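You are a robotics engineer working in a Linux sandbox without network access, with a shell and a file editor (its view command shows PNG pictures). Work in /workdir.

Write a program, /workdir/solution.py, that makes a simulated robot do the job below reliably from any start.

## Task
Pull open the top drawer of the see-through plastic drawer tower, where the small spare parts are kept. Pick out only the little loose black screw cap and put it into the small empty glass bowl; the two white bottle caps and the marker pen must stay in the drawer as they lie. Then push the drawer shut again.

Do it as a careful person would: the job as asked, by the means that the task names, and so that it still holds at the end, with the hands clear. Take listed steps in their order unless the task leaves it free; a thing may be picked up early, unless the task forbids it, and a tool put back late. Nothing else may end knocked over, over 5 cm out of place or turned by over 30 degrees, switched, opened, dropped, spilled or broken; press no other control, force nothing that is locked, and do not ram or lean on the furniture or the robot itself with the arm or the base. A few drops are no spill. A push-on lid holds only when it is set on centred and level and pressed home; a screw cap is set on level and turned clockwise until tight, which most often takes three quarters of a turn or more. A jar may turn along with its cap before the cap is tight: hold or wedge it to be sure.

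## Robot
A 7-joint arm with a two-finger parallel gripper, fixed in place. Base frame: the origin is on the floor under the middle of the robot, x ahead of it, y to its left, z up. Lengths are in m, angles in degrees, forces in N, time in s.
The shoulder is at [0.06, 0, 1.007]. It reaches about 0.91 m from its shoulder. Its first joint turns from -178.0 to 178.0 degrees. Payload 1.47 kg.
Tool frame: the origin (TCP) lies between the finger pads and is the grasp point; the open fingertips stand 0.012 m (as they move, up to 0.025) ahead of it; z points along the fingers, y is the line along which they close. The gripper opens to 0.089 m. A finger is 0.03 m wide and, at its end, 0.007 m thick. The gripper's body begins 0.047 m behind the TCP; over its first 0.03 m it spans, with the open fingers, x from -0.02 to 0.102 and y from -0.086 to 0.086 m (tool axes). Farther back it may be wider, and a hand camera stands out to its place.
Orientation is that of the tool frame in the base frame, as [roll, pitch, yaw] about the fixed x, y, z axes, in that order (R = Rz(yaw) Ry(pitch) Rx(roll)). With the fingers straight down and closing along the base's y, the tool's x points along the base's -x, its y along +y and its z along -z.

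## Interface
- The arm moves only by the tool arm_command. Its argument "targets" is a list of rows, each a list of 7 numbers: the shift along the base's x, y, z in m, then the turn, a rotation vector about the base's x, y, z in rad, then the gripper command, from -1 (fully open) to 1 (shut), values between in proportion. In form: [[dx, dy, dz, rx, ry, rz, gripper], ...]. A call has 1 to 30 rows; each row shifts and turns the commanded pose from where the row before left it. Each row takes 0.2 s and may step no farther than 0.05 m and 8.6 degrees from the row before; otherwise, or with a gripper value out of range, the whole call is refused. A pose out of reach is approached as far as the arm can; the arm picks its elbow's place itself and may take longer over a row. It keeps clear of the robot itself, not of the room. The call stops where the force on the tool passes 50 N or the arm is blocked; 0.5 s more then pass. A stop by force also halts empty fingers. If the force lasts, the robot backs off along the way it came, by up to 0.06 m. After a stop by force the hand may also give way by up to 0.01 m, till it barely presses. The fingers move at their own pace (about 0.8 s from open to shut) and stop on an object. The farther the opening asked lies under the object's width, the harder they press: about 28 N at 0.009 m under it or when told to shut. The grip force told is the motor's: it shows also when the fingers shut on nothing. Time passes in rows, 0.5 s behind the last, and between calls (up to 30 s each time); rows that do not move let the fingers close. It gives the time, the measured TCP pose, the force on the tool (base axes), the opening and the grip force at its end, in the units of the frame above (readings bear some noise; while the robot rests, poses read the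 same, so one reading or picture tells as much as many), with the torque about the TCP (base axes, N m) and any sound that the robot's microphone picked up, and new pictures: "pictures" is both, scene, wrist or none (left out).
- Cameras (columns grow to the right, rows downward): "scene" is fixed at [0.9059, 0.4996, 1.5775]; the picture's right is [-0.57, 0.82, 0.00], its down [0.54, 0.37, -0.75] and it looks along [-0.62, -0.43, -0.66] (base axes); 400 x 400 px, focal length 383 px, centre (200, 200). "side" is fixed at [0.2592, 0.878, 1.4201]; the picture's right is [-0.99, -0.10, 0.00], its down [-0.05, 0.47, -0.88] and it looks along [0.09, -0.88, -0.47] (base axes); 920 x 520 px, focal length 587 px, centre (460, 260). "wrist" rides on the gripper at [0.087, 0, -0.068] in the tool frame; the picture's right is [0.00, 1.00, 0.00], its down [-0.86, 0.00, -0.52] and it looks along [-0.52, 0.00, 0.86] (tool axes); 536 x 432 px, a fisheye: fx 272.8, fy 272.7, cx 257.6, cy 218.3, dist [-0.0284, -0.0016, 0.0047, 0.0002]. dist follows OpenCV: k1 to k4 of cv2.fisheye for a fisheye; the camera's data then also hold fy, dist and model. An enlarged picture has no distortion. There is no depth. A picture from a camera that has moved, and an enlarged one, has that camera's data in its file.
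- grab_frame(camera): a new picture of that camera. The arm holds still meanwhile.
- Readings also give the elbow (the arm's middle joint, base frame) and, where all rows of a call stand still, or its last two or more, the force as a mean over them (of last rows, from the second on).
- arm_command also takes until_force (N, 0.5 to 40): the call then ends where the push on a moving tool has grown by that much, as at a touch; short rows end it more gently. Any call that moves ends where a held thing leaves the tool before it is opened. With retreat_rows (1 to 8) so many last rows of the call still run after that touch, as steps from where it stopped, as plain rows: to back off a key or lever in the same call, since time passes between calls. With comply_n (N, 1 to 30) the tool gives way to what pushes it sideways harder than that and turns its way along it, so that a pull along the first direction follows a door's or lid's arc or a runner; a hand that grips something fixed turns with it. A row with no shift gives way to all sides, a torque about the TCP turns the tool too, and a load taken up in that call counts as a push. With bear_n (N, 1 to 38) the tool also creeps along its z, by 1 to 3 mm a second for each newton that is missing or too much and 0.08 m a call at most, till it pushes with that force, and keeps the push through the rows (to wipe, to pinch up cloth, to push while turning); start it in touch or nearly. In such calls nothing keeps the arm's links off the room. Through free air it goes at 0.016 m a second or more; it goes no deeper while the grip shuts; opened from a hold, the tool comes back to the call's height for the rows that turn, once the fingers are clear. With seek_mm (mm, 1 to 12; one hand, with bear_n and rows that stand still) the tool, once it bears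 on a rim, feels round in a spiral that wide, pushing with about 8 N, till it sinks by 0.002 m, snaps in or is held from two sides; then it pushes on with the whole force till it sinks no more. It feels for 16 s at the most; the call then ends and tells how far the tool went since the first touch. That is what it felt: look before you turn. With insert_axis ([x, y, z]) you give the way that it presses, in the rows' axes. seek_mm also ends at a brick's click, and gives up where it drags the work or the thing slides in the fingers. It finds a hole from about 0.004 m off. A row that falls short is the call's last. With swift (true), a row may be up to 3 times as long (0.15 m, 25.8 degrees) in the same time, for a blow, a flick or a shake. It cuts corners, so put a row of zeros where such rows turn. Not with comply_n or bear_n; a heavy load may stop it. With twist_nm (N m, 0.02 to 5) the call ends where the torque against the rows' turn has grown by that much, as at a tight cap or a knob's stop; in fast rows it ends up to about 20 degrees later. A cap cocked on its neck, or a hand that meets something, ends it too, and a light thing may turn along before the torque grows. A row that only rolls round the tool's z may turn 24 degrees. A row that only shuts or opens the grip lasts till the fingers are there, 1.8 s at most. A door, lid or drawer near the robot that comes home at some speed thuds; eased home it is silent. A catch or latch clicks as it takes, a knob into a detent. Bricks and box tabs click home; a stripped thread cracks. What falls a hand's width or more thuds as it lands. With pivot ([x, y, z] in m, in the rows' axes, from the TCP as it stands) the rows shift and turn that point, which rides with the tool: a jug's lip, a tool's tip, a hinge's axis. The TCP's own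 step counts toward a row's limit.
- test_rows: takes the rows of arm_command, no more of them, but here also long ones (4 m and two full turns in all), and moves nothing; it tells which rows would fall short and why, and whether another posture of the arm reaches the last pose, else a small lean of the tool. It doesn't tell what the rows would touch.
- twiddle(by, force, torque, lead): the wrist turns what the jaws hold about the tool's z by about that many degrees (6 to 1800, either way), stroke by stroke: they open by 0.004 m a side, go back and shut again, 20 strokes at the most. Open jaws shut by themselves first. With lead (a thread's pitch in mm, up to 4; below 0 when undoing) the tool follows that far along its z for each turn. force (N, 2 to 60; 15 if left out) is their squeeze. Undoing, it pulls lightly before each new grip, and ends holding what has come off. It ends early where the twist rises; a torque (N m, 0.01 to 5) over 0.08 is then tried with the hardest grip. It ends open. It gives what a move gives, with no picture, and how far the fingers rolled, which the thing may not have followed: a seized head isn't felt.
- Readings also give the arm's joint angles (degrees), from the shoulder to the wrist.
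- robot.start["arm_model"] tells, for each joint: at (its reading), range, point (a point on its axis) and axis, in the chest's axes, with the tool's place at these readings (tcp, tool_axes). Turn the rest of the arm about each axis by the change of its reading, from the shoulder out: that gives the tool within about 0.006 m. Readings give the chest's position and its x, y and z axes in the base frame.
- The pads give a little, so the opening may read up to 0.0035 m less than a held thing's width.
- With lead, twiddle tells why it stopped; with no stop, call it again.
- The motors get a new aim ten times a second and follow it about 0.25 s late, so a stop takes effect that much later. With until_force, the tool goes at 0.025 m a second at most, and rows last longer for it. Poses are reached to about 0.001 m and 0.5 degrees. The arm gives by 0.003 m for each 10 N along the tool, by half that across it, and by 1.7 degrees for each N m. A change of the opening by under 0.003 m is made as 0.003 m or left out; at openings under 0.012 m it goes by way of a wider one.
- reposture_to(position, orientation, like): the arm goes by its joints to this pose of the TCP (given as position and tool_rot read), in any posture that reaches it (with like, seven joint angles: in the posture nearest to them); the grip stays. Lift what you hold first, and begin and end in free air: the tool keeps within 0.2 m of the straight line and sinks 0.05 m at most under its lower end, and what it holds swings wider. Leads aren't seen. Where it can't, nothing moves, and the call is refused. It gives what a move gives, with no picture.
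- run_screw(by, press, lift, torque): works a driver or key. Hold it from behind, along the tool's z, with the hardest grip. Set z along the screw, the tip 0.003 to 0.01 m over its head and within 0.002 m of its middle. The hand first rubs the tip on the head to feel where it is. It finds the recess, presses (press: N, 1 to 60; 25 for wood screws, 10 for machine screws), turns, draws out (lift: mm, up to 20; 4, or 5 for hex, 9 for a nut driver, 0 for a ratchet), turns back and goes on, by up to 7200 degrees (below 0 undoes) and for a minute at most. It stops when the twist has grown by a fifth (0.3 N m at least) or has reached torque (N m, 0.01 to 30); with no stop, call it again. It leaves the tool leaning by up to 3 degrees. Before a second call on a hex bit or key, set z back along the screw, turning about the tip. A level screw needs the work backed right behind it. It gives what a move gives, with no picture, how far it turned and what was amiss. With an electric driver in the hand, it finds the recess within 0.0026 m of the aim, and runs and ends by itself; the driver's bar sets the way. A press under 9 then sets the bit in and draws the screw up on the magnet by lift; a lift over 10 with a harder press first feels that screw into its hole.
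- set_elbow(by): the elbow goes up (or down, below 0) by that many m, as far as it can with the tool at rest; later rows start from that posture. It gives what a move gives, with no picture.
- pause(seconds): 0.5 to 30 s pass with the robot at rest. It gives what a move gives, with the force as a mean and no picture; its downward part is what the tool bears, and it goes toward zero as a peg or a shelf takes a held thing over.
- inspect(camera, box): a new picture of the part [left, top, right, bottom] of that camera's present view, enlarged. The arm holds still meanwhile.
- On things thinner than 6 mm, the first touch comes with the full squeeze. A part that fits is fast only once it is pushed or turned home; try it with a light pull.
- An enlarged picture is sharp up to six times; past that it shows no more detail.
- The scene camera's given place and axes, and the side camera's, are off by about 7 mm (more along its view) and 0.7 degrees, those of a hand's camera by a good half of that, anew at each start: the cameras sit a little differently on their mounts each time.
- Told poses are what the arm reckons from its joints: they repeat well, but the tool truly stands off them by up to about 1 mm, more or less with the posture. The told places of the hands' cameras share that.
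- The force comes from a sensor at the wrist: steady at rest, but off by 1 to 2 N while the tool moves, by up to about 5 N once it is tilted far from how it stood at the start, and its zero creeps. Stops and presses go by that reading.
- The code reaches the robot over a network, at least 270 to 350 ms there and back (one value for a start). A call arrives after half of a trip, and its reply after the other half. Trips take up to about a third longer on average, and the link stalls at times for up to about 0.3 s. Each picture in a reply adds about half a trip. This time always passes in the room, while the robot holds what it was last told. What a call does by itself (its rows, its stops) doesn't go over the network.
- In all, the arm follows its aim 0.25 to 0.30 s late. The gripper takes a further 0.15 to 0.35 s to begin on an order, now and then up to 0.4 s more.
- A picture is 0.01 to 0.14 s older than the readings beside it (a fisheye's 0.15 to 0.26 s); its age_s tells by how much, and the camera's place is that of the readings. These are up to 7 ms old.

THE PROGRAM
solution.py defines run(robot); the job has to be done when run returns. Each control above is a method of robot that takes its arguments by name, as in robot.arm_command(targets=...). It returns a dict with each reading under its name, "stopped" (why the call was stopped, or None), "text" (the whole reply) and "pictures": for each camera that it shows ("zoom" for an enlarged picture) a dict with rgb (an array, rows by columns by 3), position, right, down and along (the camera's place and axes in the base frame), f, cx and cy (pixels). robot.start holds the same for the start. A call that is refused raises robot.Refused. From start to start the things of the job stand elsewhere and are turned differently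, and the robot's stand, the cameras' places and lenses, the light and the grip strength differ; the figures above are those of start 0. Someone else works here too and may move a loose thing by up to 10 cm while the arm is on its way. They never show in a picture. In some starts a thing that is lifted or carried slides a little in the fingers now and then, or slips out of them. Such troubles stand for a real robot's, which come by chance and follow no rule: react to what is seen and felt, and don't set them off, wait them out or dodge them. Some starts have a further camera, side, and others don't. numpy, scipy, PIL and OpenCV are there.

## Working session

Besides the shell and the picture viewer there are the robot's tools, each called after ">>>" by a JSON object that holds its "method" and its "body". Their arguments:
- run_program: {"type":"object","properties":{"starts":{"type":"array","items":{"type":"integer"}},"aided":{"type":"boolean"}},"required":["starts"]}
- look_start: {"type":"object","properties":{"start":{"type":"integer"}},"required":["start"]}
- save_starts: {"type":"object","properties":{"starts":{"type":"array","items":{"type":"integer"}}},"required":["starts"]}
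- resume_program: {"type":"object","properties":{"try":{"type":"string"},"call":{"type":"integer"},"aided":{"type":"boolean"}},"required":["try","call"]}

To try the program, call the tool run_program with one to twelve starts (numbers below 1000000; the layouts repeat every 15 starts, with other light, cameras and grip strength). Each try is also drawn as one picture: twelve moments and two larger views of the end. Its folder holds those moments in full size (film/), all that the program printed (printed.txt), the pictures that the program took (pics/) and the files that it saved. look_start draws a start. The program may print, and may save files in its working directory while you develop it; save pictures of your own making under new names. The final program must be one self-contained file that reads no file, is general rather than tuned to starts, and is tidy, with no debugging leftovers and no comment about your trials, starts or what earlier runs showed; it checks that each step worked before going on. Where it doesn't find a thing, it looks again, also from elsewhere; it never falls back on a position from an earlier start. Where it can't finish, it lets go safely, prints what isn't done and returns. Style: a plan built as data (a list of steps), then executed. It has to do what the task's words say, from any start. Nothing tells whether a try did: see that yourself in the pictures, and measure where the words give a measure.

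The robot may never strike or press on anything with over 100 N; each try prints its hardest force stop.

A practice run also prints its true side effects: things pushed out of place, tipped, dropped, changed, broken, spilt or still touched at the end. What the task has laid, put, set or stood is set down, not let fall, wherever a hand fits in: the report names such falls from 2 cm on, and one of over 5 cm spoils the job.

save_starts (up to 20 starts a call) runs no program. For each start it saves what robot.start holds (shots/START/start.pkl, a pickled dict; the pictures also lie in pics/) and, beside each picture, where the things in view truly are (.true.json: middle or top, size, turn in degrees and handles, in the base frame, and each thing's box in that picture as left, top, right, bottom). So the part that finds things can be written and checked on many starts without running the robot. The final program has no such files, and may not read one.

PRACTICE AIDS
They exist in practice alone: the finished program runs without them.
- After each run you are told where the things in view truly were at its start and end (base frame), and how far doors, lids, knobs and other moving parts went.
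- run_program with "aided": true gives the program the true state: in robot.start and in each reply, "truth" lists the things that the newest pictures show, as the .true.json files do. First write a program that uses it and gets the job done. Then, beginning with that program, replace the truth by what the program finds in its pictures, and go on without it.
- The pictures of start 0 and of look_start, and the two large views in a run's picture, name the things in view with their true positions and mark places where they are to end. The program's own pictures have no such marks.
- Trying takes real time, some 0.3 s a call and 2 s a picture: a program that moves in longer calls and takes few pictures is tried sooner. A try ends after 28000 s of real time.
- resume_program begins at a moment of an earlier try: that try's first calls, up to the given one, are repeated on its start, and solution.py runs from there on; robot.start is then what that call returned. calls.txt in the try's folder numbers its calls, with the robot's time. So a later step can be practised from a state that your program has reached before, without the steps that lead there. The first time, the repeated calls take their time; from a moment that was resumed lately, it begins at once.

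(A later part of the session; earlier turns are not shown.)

>>> {"method": "run_program", "body": {"starts": [29,72,74,75,76,77,78,79,80,81,82,83]}}

```text
start 29: the program ran to its end; ended at 153 s after 71 calls; force stops 0; side effects: none; picture: runs/015_start29/film.png
truly, at the start (base frame, m): top drawer tower drawer middle [0.703, -0.138, 0.729], slid to 0.0 (shut 0.0, open 0.304); small glass bowl middle [0.699, -0.211, 0.92], turned 82.0 degrees
truly, at the end (base frame, m): top drawer tower drawer middle [0.703, -0.138, 0.729], slid to -0.0 (shut 0.0, open 0.304); vial cap middle [0.702, -0.216, 0.891], turned 135.0 degrees; small glass bowl middle [0.699, -0.211, 0.92], turned 82.0 degrees
truly, parts that move: top drawer tower drawer slides from 0 (shut) to 304 (open) mm: 0 at the start, 0 to 304.2 on the way, -0 at the end; red dye lid turns from 0 (shut) to 165 (open) degrees: -0 at the start, -0 to -0 on the way, -0 at the end; yellow dye lid turns from 0 (shut) to 165 (open) degrees: -0 at the start, -0 to -0 on the way, -0 at the end; second drawer tower drawer slides from 0 (shut) to 304 (open) mm: 0 at the start, 0 to 0 on the way, 0 at the end
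Done: the cap lies in the bowl and the drawer is shut.

start 72: the program ran to its end; ended at 160 s after 70 calls; force stops 0; side effects: none; picture: runs/015_start72/film.png
truly, at the start (base frame, m): top drawer tower drawer middle [0.216, 0.491, 0.729], slid to 0.0 (shut 0.0, open 0.304); small glass bowl middle [0.09, 0.498, 0.92], turned -87.0 degrees
truly, at the end (base frame, m): top drawer tower drawer middle [0.216, 0.491, 0.729], slid to -0.0 (shut 0.0, open 0.304); vial cap middle [0.089, 0.499, 0.891], turned 18.0 degrees; small glass bowl middle [0.09, 0.498, 0.92], turned -87.0 degrees
truly, parts that move: top drawer tower drawer slides from 0 (shut) to 304 (open) mm: 0 at the start, 0 to 304.2 on the way, -0 at the end; red dye lid turns from 0 (shut) to 165 (open) degrees: -0 at the start, -0 to -0 on the way, -0 at the end; yellow dye lid turns from 0 (shut) to 165 (open) degrees: -0 at the start, -0 to -0 on the way, -0 at the end; second drawer tower drawer slides from 0 (shut) to 304 (open) mm: 0 at the start, 0 to 0 on the way, 0 at the end
Passing over a viewpoint: the arm has no clear way there.
Done: the cap lies in the bowl and the drawer is shut.

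start 74: the program ran to its end; ended at 152 s after 71 calls; force stops 0; side effects: none; picture: runs/015_start74/film.png
truly, at the start (base frame, m): top drawer tower drawer middle [0.703, -0.138, 0.729], slid to 0.0 (shut 0.0, open 0.304); small glass bowl middle [0.699, -0.211, 0.92], turned 82.0 degrees
truly, at the end (base frame, m): top drawer tower drawer middle [0.703, -0.138, 0.729], slid to -0.0 (shut 0.0, open 0.304); vial cap middle [0.701, -0.214, 0.891], turned 116.0 degrees; small glass bowl middle [0.699, -0.211, 0.92], turned 82.0 degrees
truly, parts that move: top drawer tower drawer slides from 0 (shut) to 304 (open) mm: 0 at the start, 0 to 304.2 on the way, -0 at the end; red dye lid turns from 0 (shut) to 165 (open) degrees: -0 at the start, -0 to -0 on the way, -0 at the end; second drawer tower drawer slides from 0 (shut) to 304 (open) mm: 0 at the start, 0 to 0 on the way, 0 at the end; yellow dye lid turns from 0 (shut) to 165 (open) degrees: -0 at the start, -0 to -0 on the way, -0 at the end
Done: the cap lies in the bowl and the drawer is shut.

start 75: the program ran to its end; ended at 148 s after 71 calls; force stops 0; side effects: none; picture: runs/015_start75/film.png
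truly, at the start (base frame, m): top drawer tower drawer middle [0.633, 0.004, 0.729], slid to 0.0 (shut 0.0, open 0.304); small glass bowl middle [0.609, 0.036, 0.92], turned -110.0 degrees
truly, at the end (base frame, m): top drawer tower drawer middle [0.633, 0.004, 0.729], slid to -0.0 (shut 0.0, open 0.304); vial cap middle [0.61, 0.037, 0.891], turned 94.0 degrees; small glass bowl middle [0.609, 0.036, 0.92], turned -110.0 degrees
truly, parts that move: top drawer tower drawer slides from 0 (shut) to 304 (open) mm: 0 at the start, 0 to 304.2 on the way, -0 at the end; red dye lid turns from 0 (shut) to 165 (open) degrees: -0 at the start, -0 to -0 on the way, -0 at the end; yellow dye lid turns from 0 (shut) to 165 (open) degrees: -0 at the start, -0 to -0 on the way, -0 at the end; second drawer tower drawer slides from 0 (shut) to 304 (open) mm: 0 at the start, 0 to 0 on the way, 0 at the end
Done: the cap lies in the bowl and the drawer is shut.

start 76: the program ran to its end; ended at 152 s after 70 calls; force stops 0; side effects: none; picture: runs/015_start76/film.png
truly, at the start (base frame, m): top drawer tower drawer middle [0.595, 0.4, 0.729], slid to 0.0 (shut 0.0, open 0.304); small glass bowl middle [0.616, 0.465, 0.92], turned -57.0 degrees
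truly, at the end (base frame, m): top drawer tower drawer middle [0.595, 0.4, 0.729], slid to -0.0 (shut 0.0, open 0.304); vial cap middle [0.617, 0.462, 0.891], turned 12.0 degrees; small glass bowl middle [0.617, 0.465, 0.92], turned -57.0 degrees
truly, parts that move: top drawer tower drawer slides from 0 (shut) to 304 (open) mm: 0 at the start, 0 to 304.2 on the way, -0 at the end; red dye lid turns from 0 (shut) to 165 (open) degrees: -0 at the start, -0 to -0 on the way, -0 at the end; yellow dye lid turns from 0 (shut) to 165 (open) degrees: -0 at the start, -0 to -0 on the way, -0 at the end; second drawer tower drawer slides from 0 (shut) to 304 (open) mm: 0 at the start, 0 to 0 on the way, 0 at the end
Done: the cap lies in the bowl and the drawer is shut.

start 77: the program ran to its end; ended at 148 s after 69 calls; force stops 0; side effects: none; picture: runs/015_start77/film.png
truly, at the start (base frame, m): top drawer tower drawer middle [0.595, 0.4, 0.729], slid to 0.0 (shut 0.0, open 0.304); small glass bowl middle [0.557, 0.279, 0.92], turned -89.0 degrees
truly, at the end (base frame, m): top drawer tower drawer middle [0.595, 0.4, 0.729], slid to -0.0 (shut 0.0, open 0.304); vial cap middle [0.559, 0.284, 0.891], turned 149.0 degrees; small glass bowl middle [0.557, 0.279, 0.92], turned -89.0 degrees
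truly, parts that move: top drawer tower drawer slides from 0 (shut) to 304 (open) mm: 0 at the start, 0 to 304.2 on the way, -0 at the end; red dye lid turns from 0 (shut) to 165 (open) degrees: -0 at the start, -0 to -0 on the way, -0 at the end; second drawer tower drawer slides from 0 (shut) to 304 (open) mm: 0 at the start, 0 to 0 on the way, 0 at the end; yellow dye lid turns from 0 (shut) to 165 (open) degrees: -0 at the start, -0 to -0 on the way, -0 at the end
Done: the cap lies in the bowl and the drawer is shut.

start 78: the program ran to its end; ended at 143 s after 68 calls; force stops 0; side effects: none; picture: runs/015_start78/film.png
truly, at the start (base frame, m): top drawer tower drawer middle [0.595, 0.4, 0.729], slid to 0.0 (shut 0.0, open 0.304); small glass bowl middle [0.557, 0.312, 0.92], turned 69.0 degrees
truly, at the end (base frame, m): top drawer tower drawer middle [0.595, 0.4, 0.729], slid to -0.0 (shut 0.0, open 0.304); vial cap middle [0.559, 0.314, 0.891], turned 152.0 degrees; small glass bowl middle [0.557, 0.312, 0.92], turned 69.0 degrees
truly, parts that move: top drawer tower drawer slides from 0 (shut) to 304 (open) mm: 0 at the start, 0 to 304.2 on the way, -0 at the end; red dye lid turns from 0 (shut) to 165 (open) degrees: -0 at the start, -0 to -0 on the way, -0 at the end; second drawer tower drawer slides from 0 (shut) to 304 (open) mm: 0 at the start, 0 to 0 on the way, 0 at the end; yellow dye lid turns from 0 (shut) to 165 (open) degrees: -0 at the start, -0 to -0 on the way, -0 at the end
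Done: the cap lies in the bowl and the drawer is shut.

start 79: the program ran to its end; ended at 152 s after 69 calls; force stops 0; side effects: none; picture: runs/015_start79/film.png
truly, at the start (base frame, m): top drawer tower drawer middle [0.703, -0.138, 0.729], slid to 0.0 (shut 0.0, open 0.304); vial cap middle [0.749, -0.183, 0.672], turned 135.0 degrees; small glass bowl middle [0.782, -0.115, 0.92], turned 177.0 degrees
truly, at the end (base frame, m): top drawer tower drawer middle [0.703, -0.138, 0.729], slid to -0.0 (shut 0.0, open 0.304); vial cap middle [0.78, -0.112, 0.891], turned 99.0 degrees; small glass bowl middle [0.782, -0.115, 0.92], turned 177.0 degrees
truly, parts that move: top drawer tower drawer slides from 0 (shut) to 304 (open) mm: 0 at the start, 0 to 304.2 on the way, -0 at the end; second drawer tower drawer slides from 0 (shut) to 304 (open) mm: 0 at the start, 0 to 0 on the way, 0 at the end; red dye lid turns from 0 (shut) to 165 (open) degrees: -0 at the start, -0 to -0 on the way, -0 at the end; yellow dye lid turns from 0 (shut) to 165 (open) degrees: -0 at the start, -0 to -0 on the way, -0 at the end
Done: the cap lies in the bowl and the drawer is shut.

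start 80: the program ran to its end; ended at 144 s after 65 calls; force stops 0; side effects: none; picture: runs/015_start80/film.png
truly, at the start (base frame, m): top drawer tower drawer middle [0.145, -0.774, 0.729], slid to 0.0 (shut 0.0, open 0.304); small glass bowl middle [0.222, -0.738, 0.92], turned -98.0 degrees
truly, at the end (base frame, m): top drawer tower drawer middle [0.145, -0.774, 0.729], slid to -0.0 (shut 0.0, open 0.304); vial cap middle [0.223, -0.742, 0.891], turned 27.0 degrees; small glass bowl middle [0.222, -0.738, 0.92], turned -98.0 degrees
truly, parts that move: top drawer tower drawer slides from 0 (shut) to 304 (open) mm: 0 at the start, 0 to 304.2 on the way, -0 at the end; red dye lid turns from 0 (shut) to 165 (open) degrees: -0 at the start, -0 to -0 on the way, -0 at the end; yellow dye lid turns from 0 (shut) to 165 (open) degrees: -0 at the start, -0 to -0 on the way, -0 at the end; second drawer tower drawer slides from 0 (shut) to 304 (open) mm: 0 at the start, 0 to 0 on the way, 0 at the end
Done: the cap lies in the bowl and the drawer is shut.

start 81: the program ran to its end; ended at 143 s after 65 calls; force stops 0; side effects: none; picture: runs/015_start81/film.png
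truly, at the start (base frame, m): top drawer tower drawer middle [0.633, 0.216, 0.729], slid to 0.0 (shut 0.0, open 0.304); small glass bowl middle [0.54, 0.224, 0.92], turned -120.0 degrees
truly, at the end (base frame, m): top drawer tower drawer middle [0.633, 0.216, 0.729], slid to -0.0 (shut 0.0, open 0.304); vial cap middle [0.539, 0.227, 0.891], turned 100.0 degrees; small glass bowl middle [0.54, 0.224, 0.92], turned -120.0 degrees
truly, parts that move: top drawer tower drawer slides from 0 (shut) to 304 (open) mm: 0 at the start, 0 to 304.2 on the way, -0 at the end; red dye lid turns from 0 (shut) to 165 (open) degrees: -0 at the start, -0 to -0 on the way, -0 at the end; second drawer tower drawer slides from 0 (shut) to 304 (open) mm: 0 at the start, 0 to 0 on the way, 0 at the end; yellow dye lid turns from 0 (shut) to 165 (open) degrees: -0 at the start, -0 to -0 on the way, -0 at the end
Done: the cap lies in the bowl and the drawer is shut.

start 82: the program ran to its end; ended at 148 s after 70 calls; force stops 0; side effects: none; picture: runs/015_start82/film.png
truly, at the start (base frame, m): top drawer tower drawer middle [0.739, -0.102, 0.729], slid to 0.0 (shut 0.0, open 0.304); small glass bowl middle [0.765, 0.028, 0.92], turned 117.0 degrees
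truly, at the end (base frame, m): top drawer tower drawer middle [0.739, -0.102, 0.729], slid to -0.0 (shut 0.0, open 0.304); vial cap middle [0.766, 0.028, 0.891], turned 2.0 degrees; small glass bowl middle [0.765, 0.028, 0.92], turned 117.0 degrees
truly, parts that move: top drawer tower drawer slides from 0 (shut) to 304 (open) mm: 0 at the start, 0 to 304.2 on the way, -0 at the end; red dye lid turns from 0 (shut) to 165 (open) degrees: -0 at the start, -0 to -0 on the way, -0 at the end; yellow dye lid turns from 0 (shut) to 165 (open) degrees: -0 at the start, -0 to -0 on the way, -0 at the end; second drawer tower drawer slides from 0 (shut) to 304 (open) mm: 0 at the start, 0 to 0 on the way, 0 at the end
Done: the cap lies in the bowl and the drawer is shut.

start 83: the program ran to its end; ended at 155 s after 70 calls; force stops 0; side effects: none; picture: runs/015_start83/film.png
truly, at the start (base frame, m): top drawer tower drawer middle [0.4, -0.595, 0.729], slid to 0.0 (shut 0.0, open 0.304); small glass bowl middle [0.479, -0.644, 0.92], turned 139.0 degrees
truly, at the end (base frame, m): top drawer tower drawer middle [0.4, -0.595, 0.729], slid to -0.0 (shut 0.0, open 0.304); vial cap middle [0.482, -0.652, 0.891], turned -57.0 degrees; small glass bowl middle [0.479, -0.644, 0.92], turned 139.0 degrees
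truly, parts that move: top drawer tower drawer slides from 0 (shut) to 304 (open) mm: 0 at the start, 0 to 304.2 on the way, -0 at the end; red dye lid turns from 0 (shut) to 165 (open) degrees: -0 at the start, -0 to -0 on the way, -0 at the end; yellow dye lid turns from 0 (shut) to 165 (open) degrees: -0 at the start, -0 to -0 on the way, -0 at the end; second drawer tower drawer slides from 0 (shut) to 304 (open) mm: 0 at the start, 0 to 0 on the way, 0 at the end
Done: the cap lies in the bowl and the drawer is shut.
```

```bash
cd /workdir; for d in runs/015_*; do echo "$d $(grep FEEL $d/log.txt | awk '{printf "%s:%s ", $2,$3}')"; done; grep -B12 -A8 '! begin' runs/015_start72/log.txt | cut -c1-190
```

```text
runs/015_start29 3:1.0 5:inf 2:-6.8 6:0.6 3:0.0 2:-1.5 2:2.6 6:3.0 
runs/015_start72 3:-1.1 5:inf 2:-7.0 6:1.3 3:-0.3 2:-1.7 2:3.3 6:2.7 
runs/015_start74 3:1.6 5:inf 2:-7.8 6:2.1 3:-0.9 2:-2.9 2:4.1 6:2.9 
runs/015_start75 3:2.1 5:inf 2:-7.4 6:1.3 3:-0.3 2:-1.7 2:3.7 6:3.2 
runs/015_start76 3:1.1 5:inf 2:-5.9 6:0.1 3:-0.2 2:-1.9 2:2.1 6:2.6 
runs/015_start77 3:0.1 5:inf 2:-5.8 6:0.1 3:-0.6 2:-3.1 2:2.7 6:2.6 
runs/015_start78 3:2.0 5:inf 2:-7.1 6:1.1 3:-0.0 2:-2.7 2:3.7 6:3.2 
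runs/015_start79 3:1.3 5:inf 2:-7.4 6:1.5 3:0.0 2:-5.4 2:4.0 6:3.0 
runs/015_start80 3:1.4 5:inf 2:-6.4 6:0.4 3:-0.1 2:-4.2 2:2.7 6:3.2 
runs/015_start81 3:1.1 5:inf 2:-8.6 6:3.0 3:0.6 2:-5.7 2:inf 6:2.5 
runs/015_start82 3:1.3 5:inf 2:-6.8 6:0.8 3:0.2 2:-1.6 2:3.0 6:2.8 
runs/015_start83 3:0.3 5:inf 2:-8.3 6:2.4 3:-0.2 2:-1.8 2:4.7 6:2.9 
find_tower
find_front
    untwist 5.7 [0.1, -35.2, -1.7, 110.3, -0.6, 105.0, -147.8]
    untwist 5.7 [0.1, -35.2, -1.7, 110.3, -0.6, 105.0, -147.8]
   ! begin Trouble('the arm has no clear way there')
    untwist 5.7 [0.1, -35.2, -1.7, 110.3, -0.6, 105.0, -147.8]
    t=10.3 rows=16  p=[0.4961, 0.3229, 1.0298] F=[0.4, -0.4, 0.1] w=0.0888 q=[6.3, 14.8, 35.1, 91.0, -8.6, 76.7, 24.6]  
  BEGIN 4 fingers [ 0.  0. -1.] camera [0.9502 0.3117 0.    ]
  REFIT [0.2073 0.4972 5.4997] [ 0.717   0.5139 -1.7152 -6.2637 -2.6362 -2.7744] front 0.98
find_bowl
    untwist 14.0 [36.5, 12.6, 0.0, 90.9, 0.2, 76.5, 18.4]
    t=17.8 rows=11  p=[0.1619, 0.3755, 1.1645] F=[0.3, -0.1, -0.1] w=0.0888 q=[52.1, -40.1, 16.5, 128.0, 11.6, 62.2, 40.4]  
  BEGIN 72 fingers [ 0.1817  0.4408 -0.879 ] camera [0.8736 0.338  0.3501]
```

View /workdir/runs/015_start72/film.png

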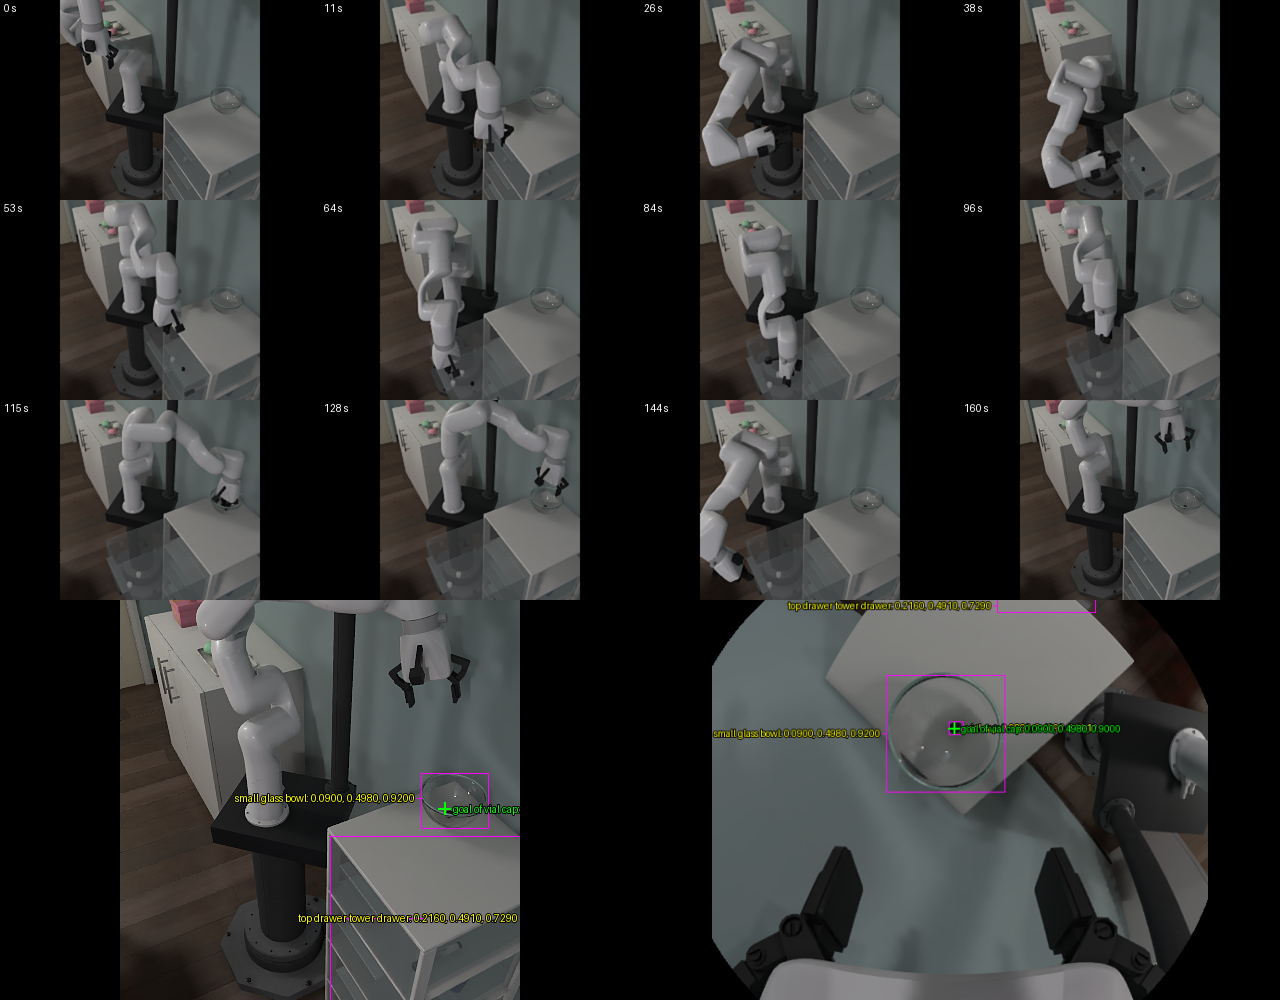

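```bash
cd /workdir; ls; wc -l src/*; cat dev/build.sh; cat src/a_head.py src/b_see.py
```

```text
__pycache__
dev
pics
runs
shots
solution.py
src
src_v1
start0
   99 src/a_head.py
  254 src/b_see.py
  316 src/c_move.py
  464 src/d_job.py
 1133 total
cd /workdir; cat src/a_head.py src/b_see.py src/c_move.py src/d_job.py "$@" > solution.py; python -m py_compile solution.py; wc -l solution.py
"""Moves the little black screw cap from the top drawer of the plastic tower into the glass bowl.

The job is the list PLAN at the end of this file. Places on the tower are given in its own frame:
the origin is on the floor under its middle, x points out of its front and z points up.
"""
from collections import Counter, namedtuple
from itertools import accumulate, chain, islice, product

import cv2
import numpy as np
from scipy import ndimage, optimize
from scipy.spatial.transform import Rotation

OUT, ACROSS, UP = np.eye(3)

# The things of the job (m).
HALF = 0.195                      # half the side of the tower's square top
TOP, TOP_THICK = 0.88, 0.01
TRAVEL = 0.304                    # of the top drawer
FLOOR, RIM = 0.665, 0.866         # heights of the top drawer's floor and of its walls
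INNER_HALF, WALL_THICK = 0.176, 0.003
LIP_HEIGHT, LIP_SIZE, LIP_HALF = 0.849, 0.024, 0.09       # the drawer's handle
CAP_WIDTH, CAP_HEIGHT = 0.018, 0.0125
MARKER_CAP, MARKER_BARREL = 0.055, 0.08
BOWL_RADIUS, BOWL_RIM, BOWL_FLOOR = 0.076, 0.956, 0.884
AISLE = 0.58                      # the room in front of the tower that the arm allows itself

# The hand (m).
FULL_OPENING = 0.089
TIP_AHEAD, FINGER_HALF, FINGER_THICK = 0.0245, 0.015, 0.007
WRIST_CAMERA = np.array([0.087, 0, -0.068])

Pose = namedtuple("Pose", "position axes")


class Trouble(Exception):
    """A step did not work."""


def check(condition, complaint):
    if not condition:
        raise Trouble(complaint)


def unit(vector):
    return vector / np.maximum(np.linalg.norm(vector, axis=-1, keepdims=True), 1e-12)


def turn(rotvec):
    return Rotation.from_rotvec(rotvec).as_matrix()


def heading(angle):
    return np.array([np.cos(angle), np.sin(angle), 0.0])


def bearing(vector):
    return np.arctan2(vector[1], vector[0])


def apart(one, other):
    """The level distance between two places."""
    return np.linalg.norm((one - other)[:2])


def tool_axes(fingers, camera_side):
    """The tool's axes with the fingers along one direction and the camera toward another."""
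    z = unit(fingers)
    x = unit(camera_side - (camera_side @ z) * z)
    return np.column_stack([x, np.cross(z, x), z])


def down(camera_bearing):
    return tool_axes(-UP, heading(camera_bearing))


def shifted(pose, by):
    return Pose(pose.position + by, pose.axes)


class Tower:
    """The tower's frame within the base frame."""

    def __init__(self, x, y, yaw):
        self.place = np.array([x, y, yaw])
        self.origin = np.array([x, y, 0.0])
        self.axes = turn(yaw * UP)
        self.out = self.axes[:, 0]

    def to_base(self, points):
        return self.origin + np.asarray(points) @ self.axes.T

    def to_local(self, points):
        return (np.asarray(points) - self.origin) @ self.axes

    def poses(self, places, axes):
        return [Pose(self.to_base(place), self.axes @ axes) for place in places]


# -------------------------------------------------------------------------------------------------
# Seeing
# -------------------------------------------------------------------------------------------------

# Corners of what a finger and the gripper's body may hide from the wrist camera, in the tool frame.
# For the finger, y counts from its pad.
FINGER_SHAPE = np.array([(x, y, z) for x in (-0.018, 0.018) for y, z in (
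    (-0.006, 0.027), (0.011, 0.027), (-0.006, -0.07), (0.052, -0.07))])
BODY_SHAPE = np.array([(0.026, y, z) for y in (-0.048, 0.048) for z in (-0.046, -0.1)])
# Weights of red, green and blue that set pale grey off from what is darker or colder.
TONE = np.array([1.5, -0.5, 0], np.float32)

Blob = namedtuple("Blob", "place length width direction")


class View:
    """A picture, as the logarithms of its colours, and the camera that took it."""

    def __init__(self, name, picture, tool, opening):
        self.name, self.lens = name, picture
        axes = np.column_stack([picture[axis] for axis in ("right", "down", "along")])
        self.camera = self.told = Pose(np.array(picture["position"], float), axes)
        self.image = np.log(cv2.GaussianBlur(picture["rgb"].astype(np.float32), (0, 0), 0.8) + 10)
        if name == "wrist":
            rows, columns = np.indices(self.image.shape[:2])
            radius = np.hypot(columns - picture["cx"], rows - picture["cy"])
            hidden = (radius > 1.07 * picture["f"]).astype(np.uint8)
            finger = FINGER_SHAPE + opening / 2 * ACROSS
            for shape in (finger, finger * (1, -1, 1), BODY_SHAPE):
                corners = self.pixels(tool.position + shape @ tool.axes.T).round().astype(np.int32)
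                cv2.fillConvexPoly(hidden, cv2.convexHull(corners), 1)
            self.image[hidden > 0] = np.nan

    def remount(self, error):
        """Corrects the camera's place by a shift and a turn in its own axes."""
        position, axes = self.told
        self.camera = Pose(position + axes @ error[:3], axes @ turn(error[3:]))

    def pixels(self, points):
        x, y, z = np.moveaxis((points - self.camera.position) @ self.camera.axes, -1, 0)
        lens = self.lens
        if lens.get("model") == "fisheye":
            radius = np.maximum(np.hypot(x, y), 1e-9)
            angle = np.minimum(np.arctan2(radius, z), 1.5)
            scale = angle * np.polyval([*lens["dist"][::-1], 1], angle ** 2) / radius
        else:
            scale = 1 / np.maximum(z, 1e-3)
        return np.stack([lens["cx"] + lens["f"] * x * scale,
                         lens["cy"] + lens.get("fy", lens["f"]) * y * scale], -1)

    def read(self, pixels):
        """The colours at a table of pixels; NaN where the picture shows nothing of the room."""
        return cv2.remap(self.image, pixels.astype(np.float32), None, cv2.INTER_LINEAR,
                         borderValue=(np.nan,) * 3)

    def colours(self, points):
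        return self.read(self.pixels(points))


def plane(low, high, step, height):
    """A table of points over a level rectangle."""
    x, y = np.meshgrid(*(np.arange(a, b, step) for a, b in zip(low, high)), indexing="ij")
    return np.stack([x, y, np.full_like(x, height)], -1)


def find_top(views):
    """The frame, but for quarter turns, in which a pale square like the tower's top shows best."""
    span = 25
    table = plane((-1.2, -1.2), (1.2, 1.2), HALF / span, TOP)
    radius = np.linalg.norm(table[..., :2], axis=-1)
    found = []
    for yaw in np.radians(np.arange(0, 90, 3)):
        points = table @ turn(yaw * UP).T
        score = np.zeros(radius.shape)
        for view in views:
            tone = view.colours(points) @ TONE
            for axis in (0, 1):
                rise = np.tanh((np.roll(tone, -1, axis) - np.roll(tone, 1, axis)) / 0.15)
                rise = ndimage.uniform_filter1d(np.nan_to_num(rise), 2 * span + 1, 1 - axis)
                for sign in (1, -1):
                    side = ndimage.maximum_filter1d(sign * rise, 3, axis)
                    score += np.roll(side, sign * span, axis)
        score[(radius < 0.35) | (radius > 1.0)] = 0
        found.append((score.max(), *points.reshape(-1, 3)[score.argmax(), :2], yaw))
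    return Tower(*max(found)[1:])


def outline(eye):
    """The tower's edges as seen from a point, whichever face is its front. Each is a row of
    points, a direction along it and one toward its paler side."""
    for quarter in range(4):
        normal, along = heading(quarter * np.pi / 2), heading((quarter + 1) * np.pi / 2)
        foot = HALF * normal + np.outer(np.linspace(-0.15, 0.15, 11), along)
        if eye @ normal < HALF:
            yield foot + TOP * UP, along, -normal
            continue
        yield foot + (TOP - TOP_THICK) * UP, along, UP
        yield foot[::2], along, UP
        for side in (along, -along):
            if eye @ side < HALF:
                yield HALF * (normal + side) + np.outer(np.linspace(0.05, 0.83, 14), UP), UP, -side


def match_edges(view, tower, reach):
    """Searches so many pixels across the tower's edges. Returns the points of them that are in
    view, their normals in the picture, and the pixels at which an edge shows (else NaN)."""
    offsets = np.arange(-reach - 1, reach + 1.1, 0.5)
    matches = []
    for points, along, pale in outline(tower.to_local(view.camera.position)):
        pixels, ahead, inside = (
            view.pixels(tower.to_base(points + 0.002 * by)) for by in (0, along, pale))
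        tangent = unit(ahead - pixels)
        normal = tangent[:, ::-1] * (1, -1)
        normal *= np.sign(((inside - pixels) * normal).sum(1, keepdims=True))
        strips = pixels[:, None] + offsets[:, None] * normal[:, None]
        tone = np.mean([view.read(strips + by * tangent[:, None]) for by in range(-4, 5, 2)], 0)
        rise = (tone[:, 4:] - tone[:, :-4]) @ TONE
        seen = np.isfinite(rise).all(1)
        points, pixels, normal, rise = points[seen], pixels[seen], normal[seen], rise[seen]
        peak = rise[:, 1:-1].argmax(1) + 1
        before, top, after = (rise[np.arange(len(rise)), peak + step] for step in (-1, 0, 1))
        bend = np.minimum(before - 2 * top + after, -1e-6)
        shift = offsets[peak + 2] + 0.25 * (before - after) / bend
        shift[(top < 0.03) | (top < np.maximum(before, after))] = np.nan
        matches.append((points, normal, pixels + shift[:, None] * normal))
    return [np.concatenate(part) for part in zip(*matches)]


def fit_tower(views, tower):
    """Fits the tower's place and each camera's mounting error to the edges in the views. Returns
    the tower, the wrist camera's error and the share of the edges that match."""
    names = sorted({view.name for view in views})
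    spread = np.array([np.repeat((0.004, 0.006), 3) * (1 + (name != "wrist")) for name in names])

    def unpack(values):
        return Tower(*values[:3]), dict(zip(names, values[3:].reshape(-1, 6) * spread))

    def misses(values):
        tower, errors = unpack(values)
        parts = []
        for view, (points, normals, pixels) in zip(views, matches):
            view.remount(errors[view.name])
            parts.append(((view.pixels(tower.to_base(points)) - pixels) * normals).sum(1))
        return np.concatenate(parts)

    def residuals(values):
        miss, scale = np.nan_to_num(misses(values)), reach / 5
        damped = np.sign(miss) * scale * np.sqrt(np.log1p((miss / scale) ** 2))
        return np.r_[0.7 * damped, values[3:]]

    values = np.r_[tower.place, np.zeros(spread.size)]
    for view in views:
        view.remount(np.zeros(6))
    for reach in (18, 9, 4, 3):
        matches = [match_edges(view, Tower(*values[:3]), reach) for view in views]
        values = optimize.least_squares(residuals, values, x_scale="jac", max_nfev=15).x
    matching = np.abs(misses(values)) < 1.2
    tower, errors = unpack(values)
    return tower, errors["wrist"], matching.sum() / max(len(matching), 80)


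def front_likeness(view, tower):
    """Near 1 where the face taken for the front shows the front's slim posts, below 0 where it
    shows the broad posts of a side."""
    heights = np.r_[np.linspace(0.5, 0.62, 8), np.linspace(0.72, 0.85, 8)]
    probes = [[(HALF, side * y, z) for y in (0.188, 0.167, 0.135)]
              for side in (1, -1) for z in heights]
    post, between, panel = (view.colours(tower.to_base(probes)) @ TONE).T
    slim = np.nan_to_num(np.tanh((post - 2 * between + panel) / 0.1)).mean()
    facing = unit(tower.to_local(view.camera.position) - (HALF, 0, 0.7))[0]
    return slim * np.clip(facing / 0.3, 0, 1)


def see_bowl(view, tower):
    """The bowl's place on the tower, by its dark rim; None where too little of a rim shows."""
    step, margin = 0.002, 44
    reach = HALF - 0.015 + margin * step
    table = plane((-reach, -reach), (reach, reach), step, BOWL_RIM)
    tone = view.colours(tower.to_base(table)) @ TONE
    middles = (slice(margin, -margin),) * 2
    darkness = []
    for angle in np.radians(np.arange(0, 360, 5)):
        inner, rim, outer = (
            ndimage.shift(tone, -heading(angle)[:2] * (BOWL_RADIUS + by) / step, order=1)[middles]
            for by in (-0.006, 0, 0.006))
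        darkness.append(np.tanh(np.maximum(np.minimum(inner, outer) - rim, 0) / 0.08))
    score = ndimage.gaussian_filter(np.nan_to_num(darkness).mean(0), 0.7)
    if score.max() < 0.28:
        return None
    return np.r_[table[middles].reshape(-1, 3)[score.argmax(), :2], BOWL_FLOOR]


def black_blobs(view, tower, ground, low, high):
    """The small black things that lie at a height within a rectangle, each outlined at several
    shades. Their sizes are as from above, less what the slant of the view adds to a cap."""
    table = plane(np.add(low, -0.03), np.add(high, 0.03), 0.001, ground + CAP_HEIGHT / 2)
    tone = view.colours(tower.to_base(table)).mean(-1)
    hidden = np.isnan(tone)
    if hidden.all():
        return []
    tone[hidden] = np.nanmedian(tone)
    darkness = cv2.morphologyEx(tone, cv2.MORPH_BLACKHAT, np.ones((41, 41), np.uint8))
    darkness = cv2.morphologyEx(
        darkness, cv2.MORPH_OPEN, cv2.getStructuringElement(cv2.MORPH_ELLIPSE, (7, 7)))
    fringe = ndimage.binary_dilation(hidden, iterations=2)
    blobs = []
    for shade in (0.6, 0.45, 0.3):
        labels, _ = ndimage.label(darkness > shade)
        for label in np.unique(labels[darkness > 0.6]):
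            cells = labels == label
            place = table[cells].mean(0)
            if fringe[cells].any() or (place[:2] < low).any() or (place[:2] > high).any():
                continue
            sight = place - tower.to_local(view.camera.position)
            slant = 0.9 * CAP_HEIGHT * sight[:2] / sight[2]
            variances, directions = np.linalg.eigh(np.cov(table[cells][:, :2].T, bias=True))
            extent = 4 * np.sqrt(np.abs(variances)) * directions @ directions.T
            (width, length), directions = np.linalg.eigh(extent - np.outer(slant, unit(slant)))
            blobs.append(Blob(np.r_[place[:2], ground], length, width, np.r_[directions[:, 1], 0]))
    return blobs


def marker_line(view, tower, blobs):
    """Points along the marker pen, from its long black cap down its white barrel, or None."""
    for blob in blobs:
        if abs(blob.length - MARKER_CAP) < 0.013 and blob.width < 0.026:
            along = np.outer(MARKER_CAP / 2 + np.linspace(0, MARKER_BARREL, 12), blob.direction)
            ends = blob.place + np.array([along, -along])
            tones = view.colours(tower.to_base(ends[:, 1:5] + 0.01 * UP)).mean((1, 2))
            if np.isfinite(tones).all():
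                return np.vstack([blob.place, ends[tones.argmax()]])
    return None


def cap_places(blobs, marker):
    """The places of the black things that are as small and round as the cap, and no part of the
    marker pen."""
    places = []
    for blob in sorted(blobs, key=lambda b: abs(b.width - CAP_WIDTH) + abs(b.length - CAP_WIDTH)):
        taken = chain(places, [] if marker is None else marker)
        if (0.72 * CAP_WIDTH < blob.width and blob.length < 1.45 * CAP_WIDTH
                and all(apart(blob.place, place) > 0.015 for place in taken)):
            places.append(blob.place)
    return places


def clutter(view, tower, cap, points):
    """For each row of points on the ground, how much it differs from the ground round the cap."""
    around = plane(cap[:2] - 0.04, cap[:2] + 0.04, 0.004, cap[2])
    ground = np.nanmedian(view.colours(tower.to_base(around)).mean(-1))
    difference = np.abs(view.colours(tower.to_base(points)).mean(-1) - ground)
    return np.clip(np.nan_to_num(difference) - 0.1, 0, 0.3).mean(1)
```

```bash
cd /workdir; cat src/c_move.py
```

```text
# -------------------------------------------------------------------------------------------------
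# Moving the arm
# -------------------------------------------------------------------------------------------------

# Balls (x, y, z, radius) in the tool frame that cover the hand, its camera and the last link.
HAND_BALLS = np.array([
    (0.094, 0, -0.079, 0.026), (0.064, 0, -0.105, 0.014), (0.042, 0, -0.125, 0.014),
    (0, 0.024, -0.072, 0.029), (0, -0.024, -0.072, 0.029), (0, 0.018, -0.115, 0.04),
    (0, -0.018, -0.115, 0.04), (-0.046, 0, -0.1, 0.022), (-0.046, 0, -0.125, 0.022),
    (0, 0, -0.165, 0.052), (0, 0, -0.21, 0.044), (0, 0, -0.255, 0.046)])
# Balls of one finger and its linkage; y counts from the finger's pad.
FINGER_BALLS = np.array([
    (0.008, 0.004, 0.012, 0.008), (-0.008, 0.004, 0.012, 0.008), (0, 0.006, -0.008, 0.016),
    (0, 0.014, -0.03, 0.018), (0, 0.034, -0.062, 0.017)])
# Balls of the forearm: back along it from the wrist, aside along the wrist's axis, radius.
FOREARM_BALLS = np.array([
    (0, 0.0, 0.05), (0, 0.06, 0.045), (0.06, 0.06, 0.045), (0.13, 0.035, 0.048), (0.2, 0, 0.05)])
# Balls of the elbow: aside along its axis, radius.
ELBOW_BALLS = np.array([(0, 0.065), (0.07, 0.065)])
# The robot's own stand: table, column and mast, as boxes in the base frame.
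STAND = np.array([
    [(-0.15, -0.145, 0), (0.17, 0.215, 0.74)], [(0, -0.06, 0), (0.12, 0.06, 1.07)],
    [(-0.135, 0.135, 0), (-0.065, 0.205, 2)]])

Route = namedtuple("Route", "cost poses")


def box_distance(points, boxes):
    """Signed distance of each point from the nearest of the boxes (low corner, high corner)."""
    beyond = np.maximum(boxes[:, 0] - points[..., None, :], points[..., None, :] - boxes[:, 1])
    outside = np.linalg.norm(np.maximum(beyond, 0), axis=-1)
    return (outside + np.minimum(beyond.max(-1), 0)).min(-1)


class Room:
    """What the arm has to keep off: its own stand, the tower with the drawer out by so much, the
    wall behind and the bowl. Unless the hand is to reach down onto the top, it keeps off all the
    space in which the bowl might stand."""

    def __init__(self, tower=None, slide=0.0, bowl=None, onto_top=False):
        self.tower, self.bowl = tower, bowl
        front, side = HALF + slide, INNER_HALF
        boxes = [[(-HALF, -HALF, 0), (HALF, HALF, FLOOR - 0.01)],
                 [(-HALF, -HALF, TOP - TOP_THICK), (HALF, HALF, TOP - 0.01 * onto_top)],
                 [(-HALF, side, 0), (HALF, HALF, TOP)], [(-HALF, -HALF, 0), (HALF, -side, TOP)],
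                 [(0, side, FLOOR), (front, side + 0.01, RIM)],
                 [(0, -side - 0.01, FLOOR), (front, -side, RIM)],
                 [(0, -side, FLOOR - 0.015), (front, side, FLOOR - 0.01)],
                 [(front - 0.005, -side, FLOOR), (front, side, RIM)],
                 [(front, -LIP_HALF, LIP_HEIGHT - LIP_SIZE / 2),
                  (front + LIP_SIZE + WALL_THICK, LIP_HALF, LIP_HEIGHT + LIP_SIZE / 2)],
                 [(-1, -3, 0), (-HALF - 0.01, 3, 3)], [(HALF + AISLE, -3, 0), (3, 3, 3)]]
        if not onto_top:
            reach = HALF + 0.01
            boxes.append([(-reach, -reach, TOP + 0.03), (reach, reach, BOWL_RIM)])
        self.boxes = np.array(boxes, float)

    def distance(self, points):
        nearest = box_distance(points, STAND)
        if self.tower is None:
            return nearest
        local = self.tower.to_local(points)
        nearest = np.minimum(nearest, box_distance(local, self.boxes))
        if self.bowl is not None:
            radius = np.linalg.norm(local[..., :2] - self.bowl[:2], axis=-1)
            above = local[..., 2] - BOWL_RIM
            glass = np.where(above > 0, np.hypot(radius - BOWL_RADIUS, above),
                             np.abs(np.hypot(radius, above) - BOWL_RADIUS))
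            nearest = np.minimum(nearest, glass - 0.003)
        return nearest


class Kinematics:
    """The arm's model, worked for many postures at once."""

    def __init__(self, start):
        model = start["arm_model"]
        chest, axes = np.array(start["chest position"]), np.array(start["chest axes"])
        self.rest, self.limits = np.radians(model["at"]), np.radians(model["range"])
        self.points = chest + np.array(model["point"]) @ axes
        self.directions = unit(np.array(model["axis"]) @ axes)
        self.tcp = chest + np.array(model["tcp"]) @ axes
        self.tool = Rotation.from_matrix((np.array(model["tool_axes"]) @ axes).T).as_matrix()
        self.shoulder = self.points[1]
        self.span = (np.linalg.norm(self.points[3] - self.shoulder)
                     + np.linalg.norm(self.points[5] - self.points[3]))

    def forward(self, joints):
        """The tool's pose, and a point and the direction of each joint's axis."""
        spin, shift = np.tile(np.eye(3), (len(joints), 1, 1)), np.zeros((len(joints), 3))
        points, directions = [], []
        for point, direction, angle in zip(self.points, self.directions, (joints - self.rest).T):
            points.append(spin @ point + shift)
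            directions.append(spin @ direction)
            spin = spin @ turn(angle[:, None] * direction)
            shift = points[-1] - spin @ point
        tool = Pose(spin @ self.tcp + shift, spin @ self.tool)
        return tool, np.stack(points, 1), np.stack(directions, 1)

    def follow(self, joints, aim, locked=()):
        """The postures that reach nearby poses with the least motion of the free joints."""
        for _ in range(2):
            tool, points, directions = self.forward(joints)
            lever = np.cross(directions, tool.position[:, None] - points)
            jacobian = np.concatenate([lever, 0.3 * directions], 2)
            jacobian[:, list(locked)] = 0
            twist = 0.5 * np.cross(tool.axes, aim.axes, axis=1).sum(2)
            error = np.concatenate([aim.position - tool.position, 0.3 * twist], 1)
            damped = jacobian.transpose(0, 2, 1) @ jacobian + 2e-5 * np.eye(6)
            step = (jacobian @ np.linalg.solve(damped, error[..., None]))[..., 0]
            joints = joints + np.clip(step, -0.3, 0.3)
        return joints

    def margins(self, joints, aim, room, opening):
        """How far the postures are from the room (m), the joint limits (rad) and the aim (m)."""
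        tool, points, directions = self.forward(joints)
        finger = FINGER_BALLS + (0, opening / 2, 0, 0)
        hand = np.vstack([HAND_BALLS, finger, finger * (1, -1, 1, 1)])
        wrist = points[:, 5]
        centres = np.concatenate([
            tool.position[:, None] + hand[:, :3] @ tool.axes.transpose(0, 2, 1),
            wrist[:, None] - FOREARM_BALLS[:, :2] @ directions[:, 4:6],
            points[:, 3:4] - ELBOW_BALLS[:, :1] @ directions[:, 3:4]], 1)
        radii = np.r_[hand[:, -1], FOREARM_BALLS[:, -1], ELBOW_BALLS[:, -1]]
        gap = (room.distance(centres) - radii).min(1)
        play = np.minimum(joints - self.limits[:, 0], self.limits[:, 1] - joints).min(1)
        stretch = np.linalg.norm(wrist - self.shoulder, axis=1) / self.span
        play = np.minimum(play, 2 * np.arccos(np.minimum(stretch, 1)) - 0.15)
        return gap, play, np.linalg.norm(aim.position - tool.position, axis=1)


class Leg:
    """The ways from many poses to as many others. The fingers swing along the shortest arc while
    the hand rolls about them, the long way round if asked. With a hub, the tool keeps to an arc
    round that point instead of a straight line."""

    def __init__(self, start, end, long_way=False, hub=None):
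        self.start, self.end, self.hub = start, end, hub
        first, last = start.axes[..., 2], end.axes[..., 2]
        normal = np.cross(first, last)
        angle = np.arctan2(np.linalg.norm(normal, axis=-1), (first * last).sum(-1))
        self.swing = unit(normal) * angle[..., None]
        rest = np.swapaxes(turn(self.swing) @ start.axes, -1, -2) @ end.axes
        roll = np.arctan2(rest[..., 1, 0], rest[..., 0, 0])
        self.roll = roll - 2 * np.pi * np.where(roll > 0, 1, -1) * long_way
        self.angle = np.max(np.hypot(angle, self.roll))
        marks = np.array([self.at(share).position for share in np.linspace(0, 1, 5)])
        self.length = 4 * np.linalg.norm(np.diff(marks, axis=0), axis=-1).max()

    def at(self, share):
        position = self.start.position + share * (self.end.position - self.start.position)
        if self.hub is not None:
            first, last = ((p.position - self.hub) @ (1, 1j, 0) for p in (self.start, self.end))
            flat = ((abs(first) + share * (abs(last) - abs(first)))
                    * np.exp(1j * (np.angle(first) + share * (np.angle(last) - np.angle(first)))))
            position = np.stack([self.hub[0] + flat.real, self.hub[1] + flat.imag,
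                                 position[..., 2]], -1)
        roll = turn(share * self.roll[..., None] * UP)
        return Pose(position, turn(share * self.swing) @ self.start.axes @ roll)

    def poses(self, stride, eased=False):
        """Poses along the way, at most a stride and 8 degrees apart."""
        rows = max(self.length / stride, self.angle / 0.14, 1)
        if not eased:
            return [self.at(share) for share in np.linspace(0, 1, int(np.ceil(rows)) + 1)[1:]]
        ramp = np.arange(1, int(np.ceil(rows)) + 4)
        pace = np.minimum(np.minimum(ramp, ramp[::-1]), 4)
        return [self.at(share) for share in np.cumsum(pace) / pace.sum()]


class Arm:
    """The robot's controls, in terms of poses."""

    def __init__(self, robot):
        self.robot, self.reading = robot, robot.start
        self.model = Kinematics(robot.start)
        self.first_pose, self.opening = self.pose, FULL_OPENING

    @property
    def pose(self):
        axes = Rotation.from_euler("xyz", self.reading["tool_rot"], degrees=True).as_matrix()
        return Pose(np.array(self.reading["position"], float), axes)

    @property
    def joints(self):
        return np.radians([self.reading["joint angles"]])

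    @property
    def width(self):
        return self.reading["width"]

    @property
    def laden(self):
        return self.opening == 0 and self.width > 0.005

    def rows(self, poses):
        grip = 1 - 2 * self.opening / FULL_OPENING
        rows = []
        for last, pose in zip([self.pose] + poses, poses):
            twist = Rotation.from_matrix(pose.axes @ last.axes.T).as_rotvec()
            rows.append([*map(float, pose.position - last.position), *map(float, twist), grip])
        return rows

    def send(self, poses, **options):
        """Drives through the poses. Returns why that was stopped, or None."""
        rows = self.rows(poses)
        for first in range(0, len(rows), 30):
            self.reading = self.robot.arm_command(targets=rows[first:first + 30], **options)
            if self.reading["stopped"]:
                break
        return self.reading["stopped"]

    def grip(self, opening):
        self.opening = opening
        self.send([self.pose])

    def run(self, poses):
        stopped = self.send(poses)
        miss = np.linalg.norm(self.pose.position - poses[-1].position)
        check(miss < 0.012, f"the arm ended {miss:.3f} m off its aim ({stopped})")

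    def move(self, pose, stride=0.04, eased=False):
        self.run(Leg(self.pose, pose).poses(stride, eased))

    def shift(self, by, stride=0.04, eased=False):
        self.move(shifted(self.pose, by), stride, eased)

    def feel(self, aim, direction, force, beyond):
        """Creeps in a direction to a pose and so far beyond it, until the push has grown by the
        force. Returns how far beyond the pose the touch came; infinity if none did."""
        poses = Leg(self.pose, shifted(aim, beyond * direction)).poses(0.003)
        stopped = self.send(poses, until_force=force)
        if stopped is None:
            return np.inf
        check("force" in stopped, stopped)
        return (self.pose.position - aim.position) @ direction

    def look(self):
        picture = self.robot.grab_frame(camera="wrist")["pictures"]["wrist"]
        return View("wrist", picture, self.pose, self.width)

    def untwist(self, room):
        """Takes a twist out of the upper arm, which frees the shoulder. The tool stays about
        where it is, but may roll."""
        joints = self.joints
        if abs(joints[0, 2]) < np.radians(25):
            return
        aim, points, _ = self.model.forward(joints)
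        goal = joints.copy()
        goal[0, [0, 2]] = bearing(points[0, 5] - self.model.shoulder), 0
        for _ in range(8):
            goal = self.model.follow(goal, aim, locked=[2])
        goal[0, 6] = np.clip(goal[0, 6], *(0.85 * self.model.limits[6]))
        stages = int(np.ceil(np.abs(goal - joints).max() / np.radians(35)))
        way = np.linspace(joints[0], goal[0], 4 * stages + 1)[1:]
        gap, play, miss = self.model.margins(way, aim, room, self.opening)
        if gap.min() < 0.02 or play.min() < 0.04 or miss.max() > 0.15 or miss[-1] > 0.003:
            return
        for posture in way[3::4]:
            (position,), (axes,) = self.model.forward(posture[None])[0]
            try:
                self.reading = self.robot.reposture_to(
                    position=position.tolist(), like=np.degrees(posture).tolist(),
                    orientation=Rotation.from_matrix(axes).as_euler("xyz", degrees=True).tolist())
            except self.robot.Refused:
                return

    def rate(self, routes, long_way, room, opening, least_gap):
        """The cost of each route by the arm's model; infinite where it can't be driven."""
        joints = self.joints.repeat(len(routes), 0)
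        last = Pose(*(np.array([part] * len(routes)) for part in self.pose))
        least_gap = min(least_gap, self.model.margins(joints, last, room, opening)[0][0] - 0.002)
        cost = np.array([route.cost for route in routes], float)
        for index, poses in enumerate(zip(*(route.poses for route in routes))):
            pose = Pose(*(np.array(part) for part in zip(*poses)))
            leg = Leg(last, pose) if index else Leg(last, pose, long_way, self.model.shoulder)
            margins = []
            for aim in leg.poses(0.025):
                before, joints = joints, self.model.follow(joints, aim)
                cost += 0.1 * np.linalg.norm(joints - before, axis=1)
                margins.append(self.model.margins(joints, aim, room, opening))
            gap, play, _ = np.min(margins, 0)
            miss = np.max(margins, 0)[2]
            cost += 4 * np.maximum(1 - gap / 0.025, 0) ** 2 + 3 * np.maximum(1 - play / 0.4, 0) ** 2
            cost[(gap < least_gap) | (play < 0.04) | (miss > 0.003)] = np.inf
            last = pose
        return cost

    def enter(self, routes, room, opening, least_gap):
        """Drives to the first pose of the best route that is clear and in reach. Returns that
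        route's poses, or None."""
        self.untwist(room)
        costs = np.array([self.rate(routes, way, room, opening, least_gap) for way in (0, 1)])
        for flat in np.argsort(costs, axis=None)[:12]:
            long_way, index = np.unravel_index(flat, costs.shape)
            if np.isinf(costs[long_way, index]):
                break
            poses = routes[index].poses
            way = Leg(self.pose, poses[0], long_way, self.model.shoulder)
            test = self.robot.test_rows(targets=self.rows(way.poses(0.15)[1::3] + poses))
            if "every row is in reach" in test["text"]:
                self.run(way.poses(0.02, eased=True) if self.laden else way.poses(0.04))
                return poses
        return None

    def begin(self, routes, room, opening=None, least_gap=0.004):
        """Enters one of the routes, if need be by way of the arm's first pose, and returns its
        poses. It has to be clear with the fingers as they are or that far open."""
        terms = room, self.opening if opening is None else opening, least_gap
        poses = self.enter(routes, *terms)
        if poses is None and self.enter([Route(0, [self.first_pose])], *terms):
            poses = self.enter(routes, *terms)
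        check(poses is not None, "the arm has no clear way there")
        return poses
```

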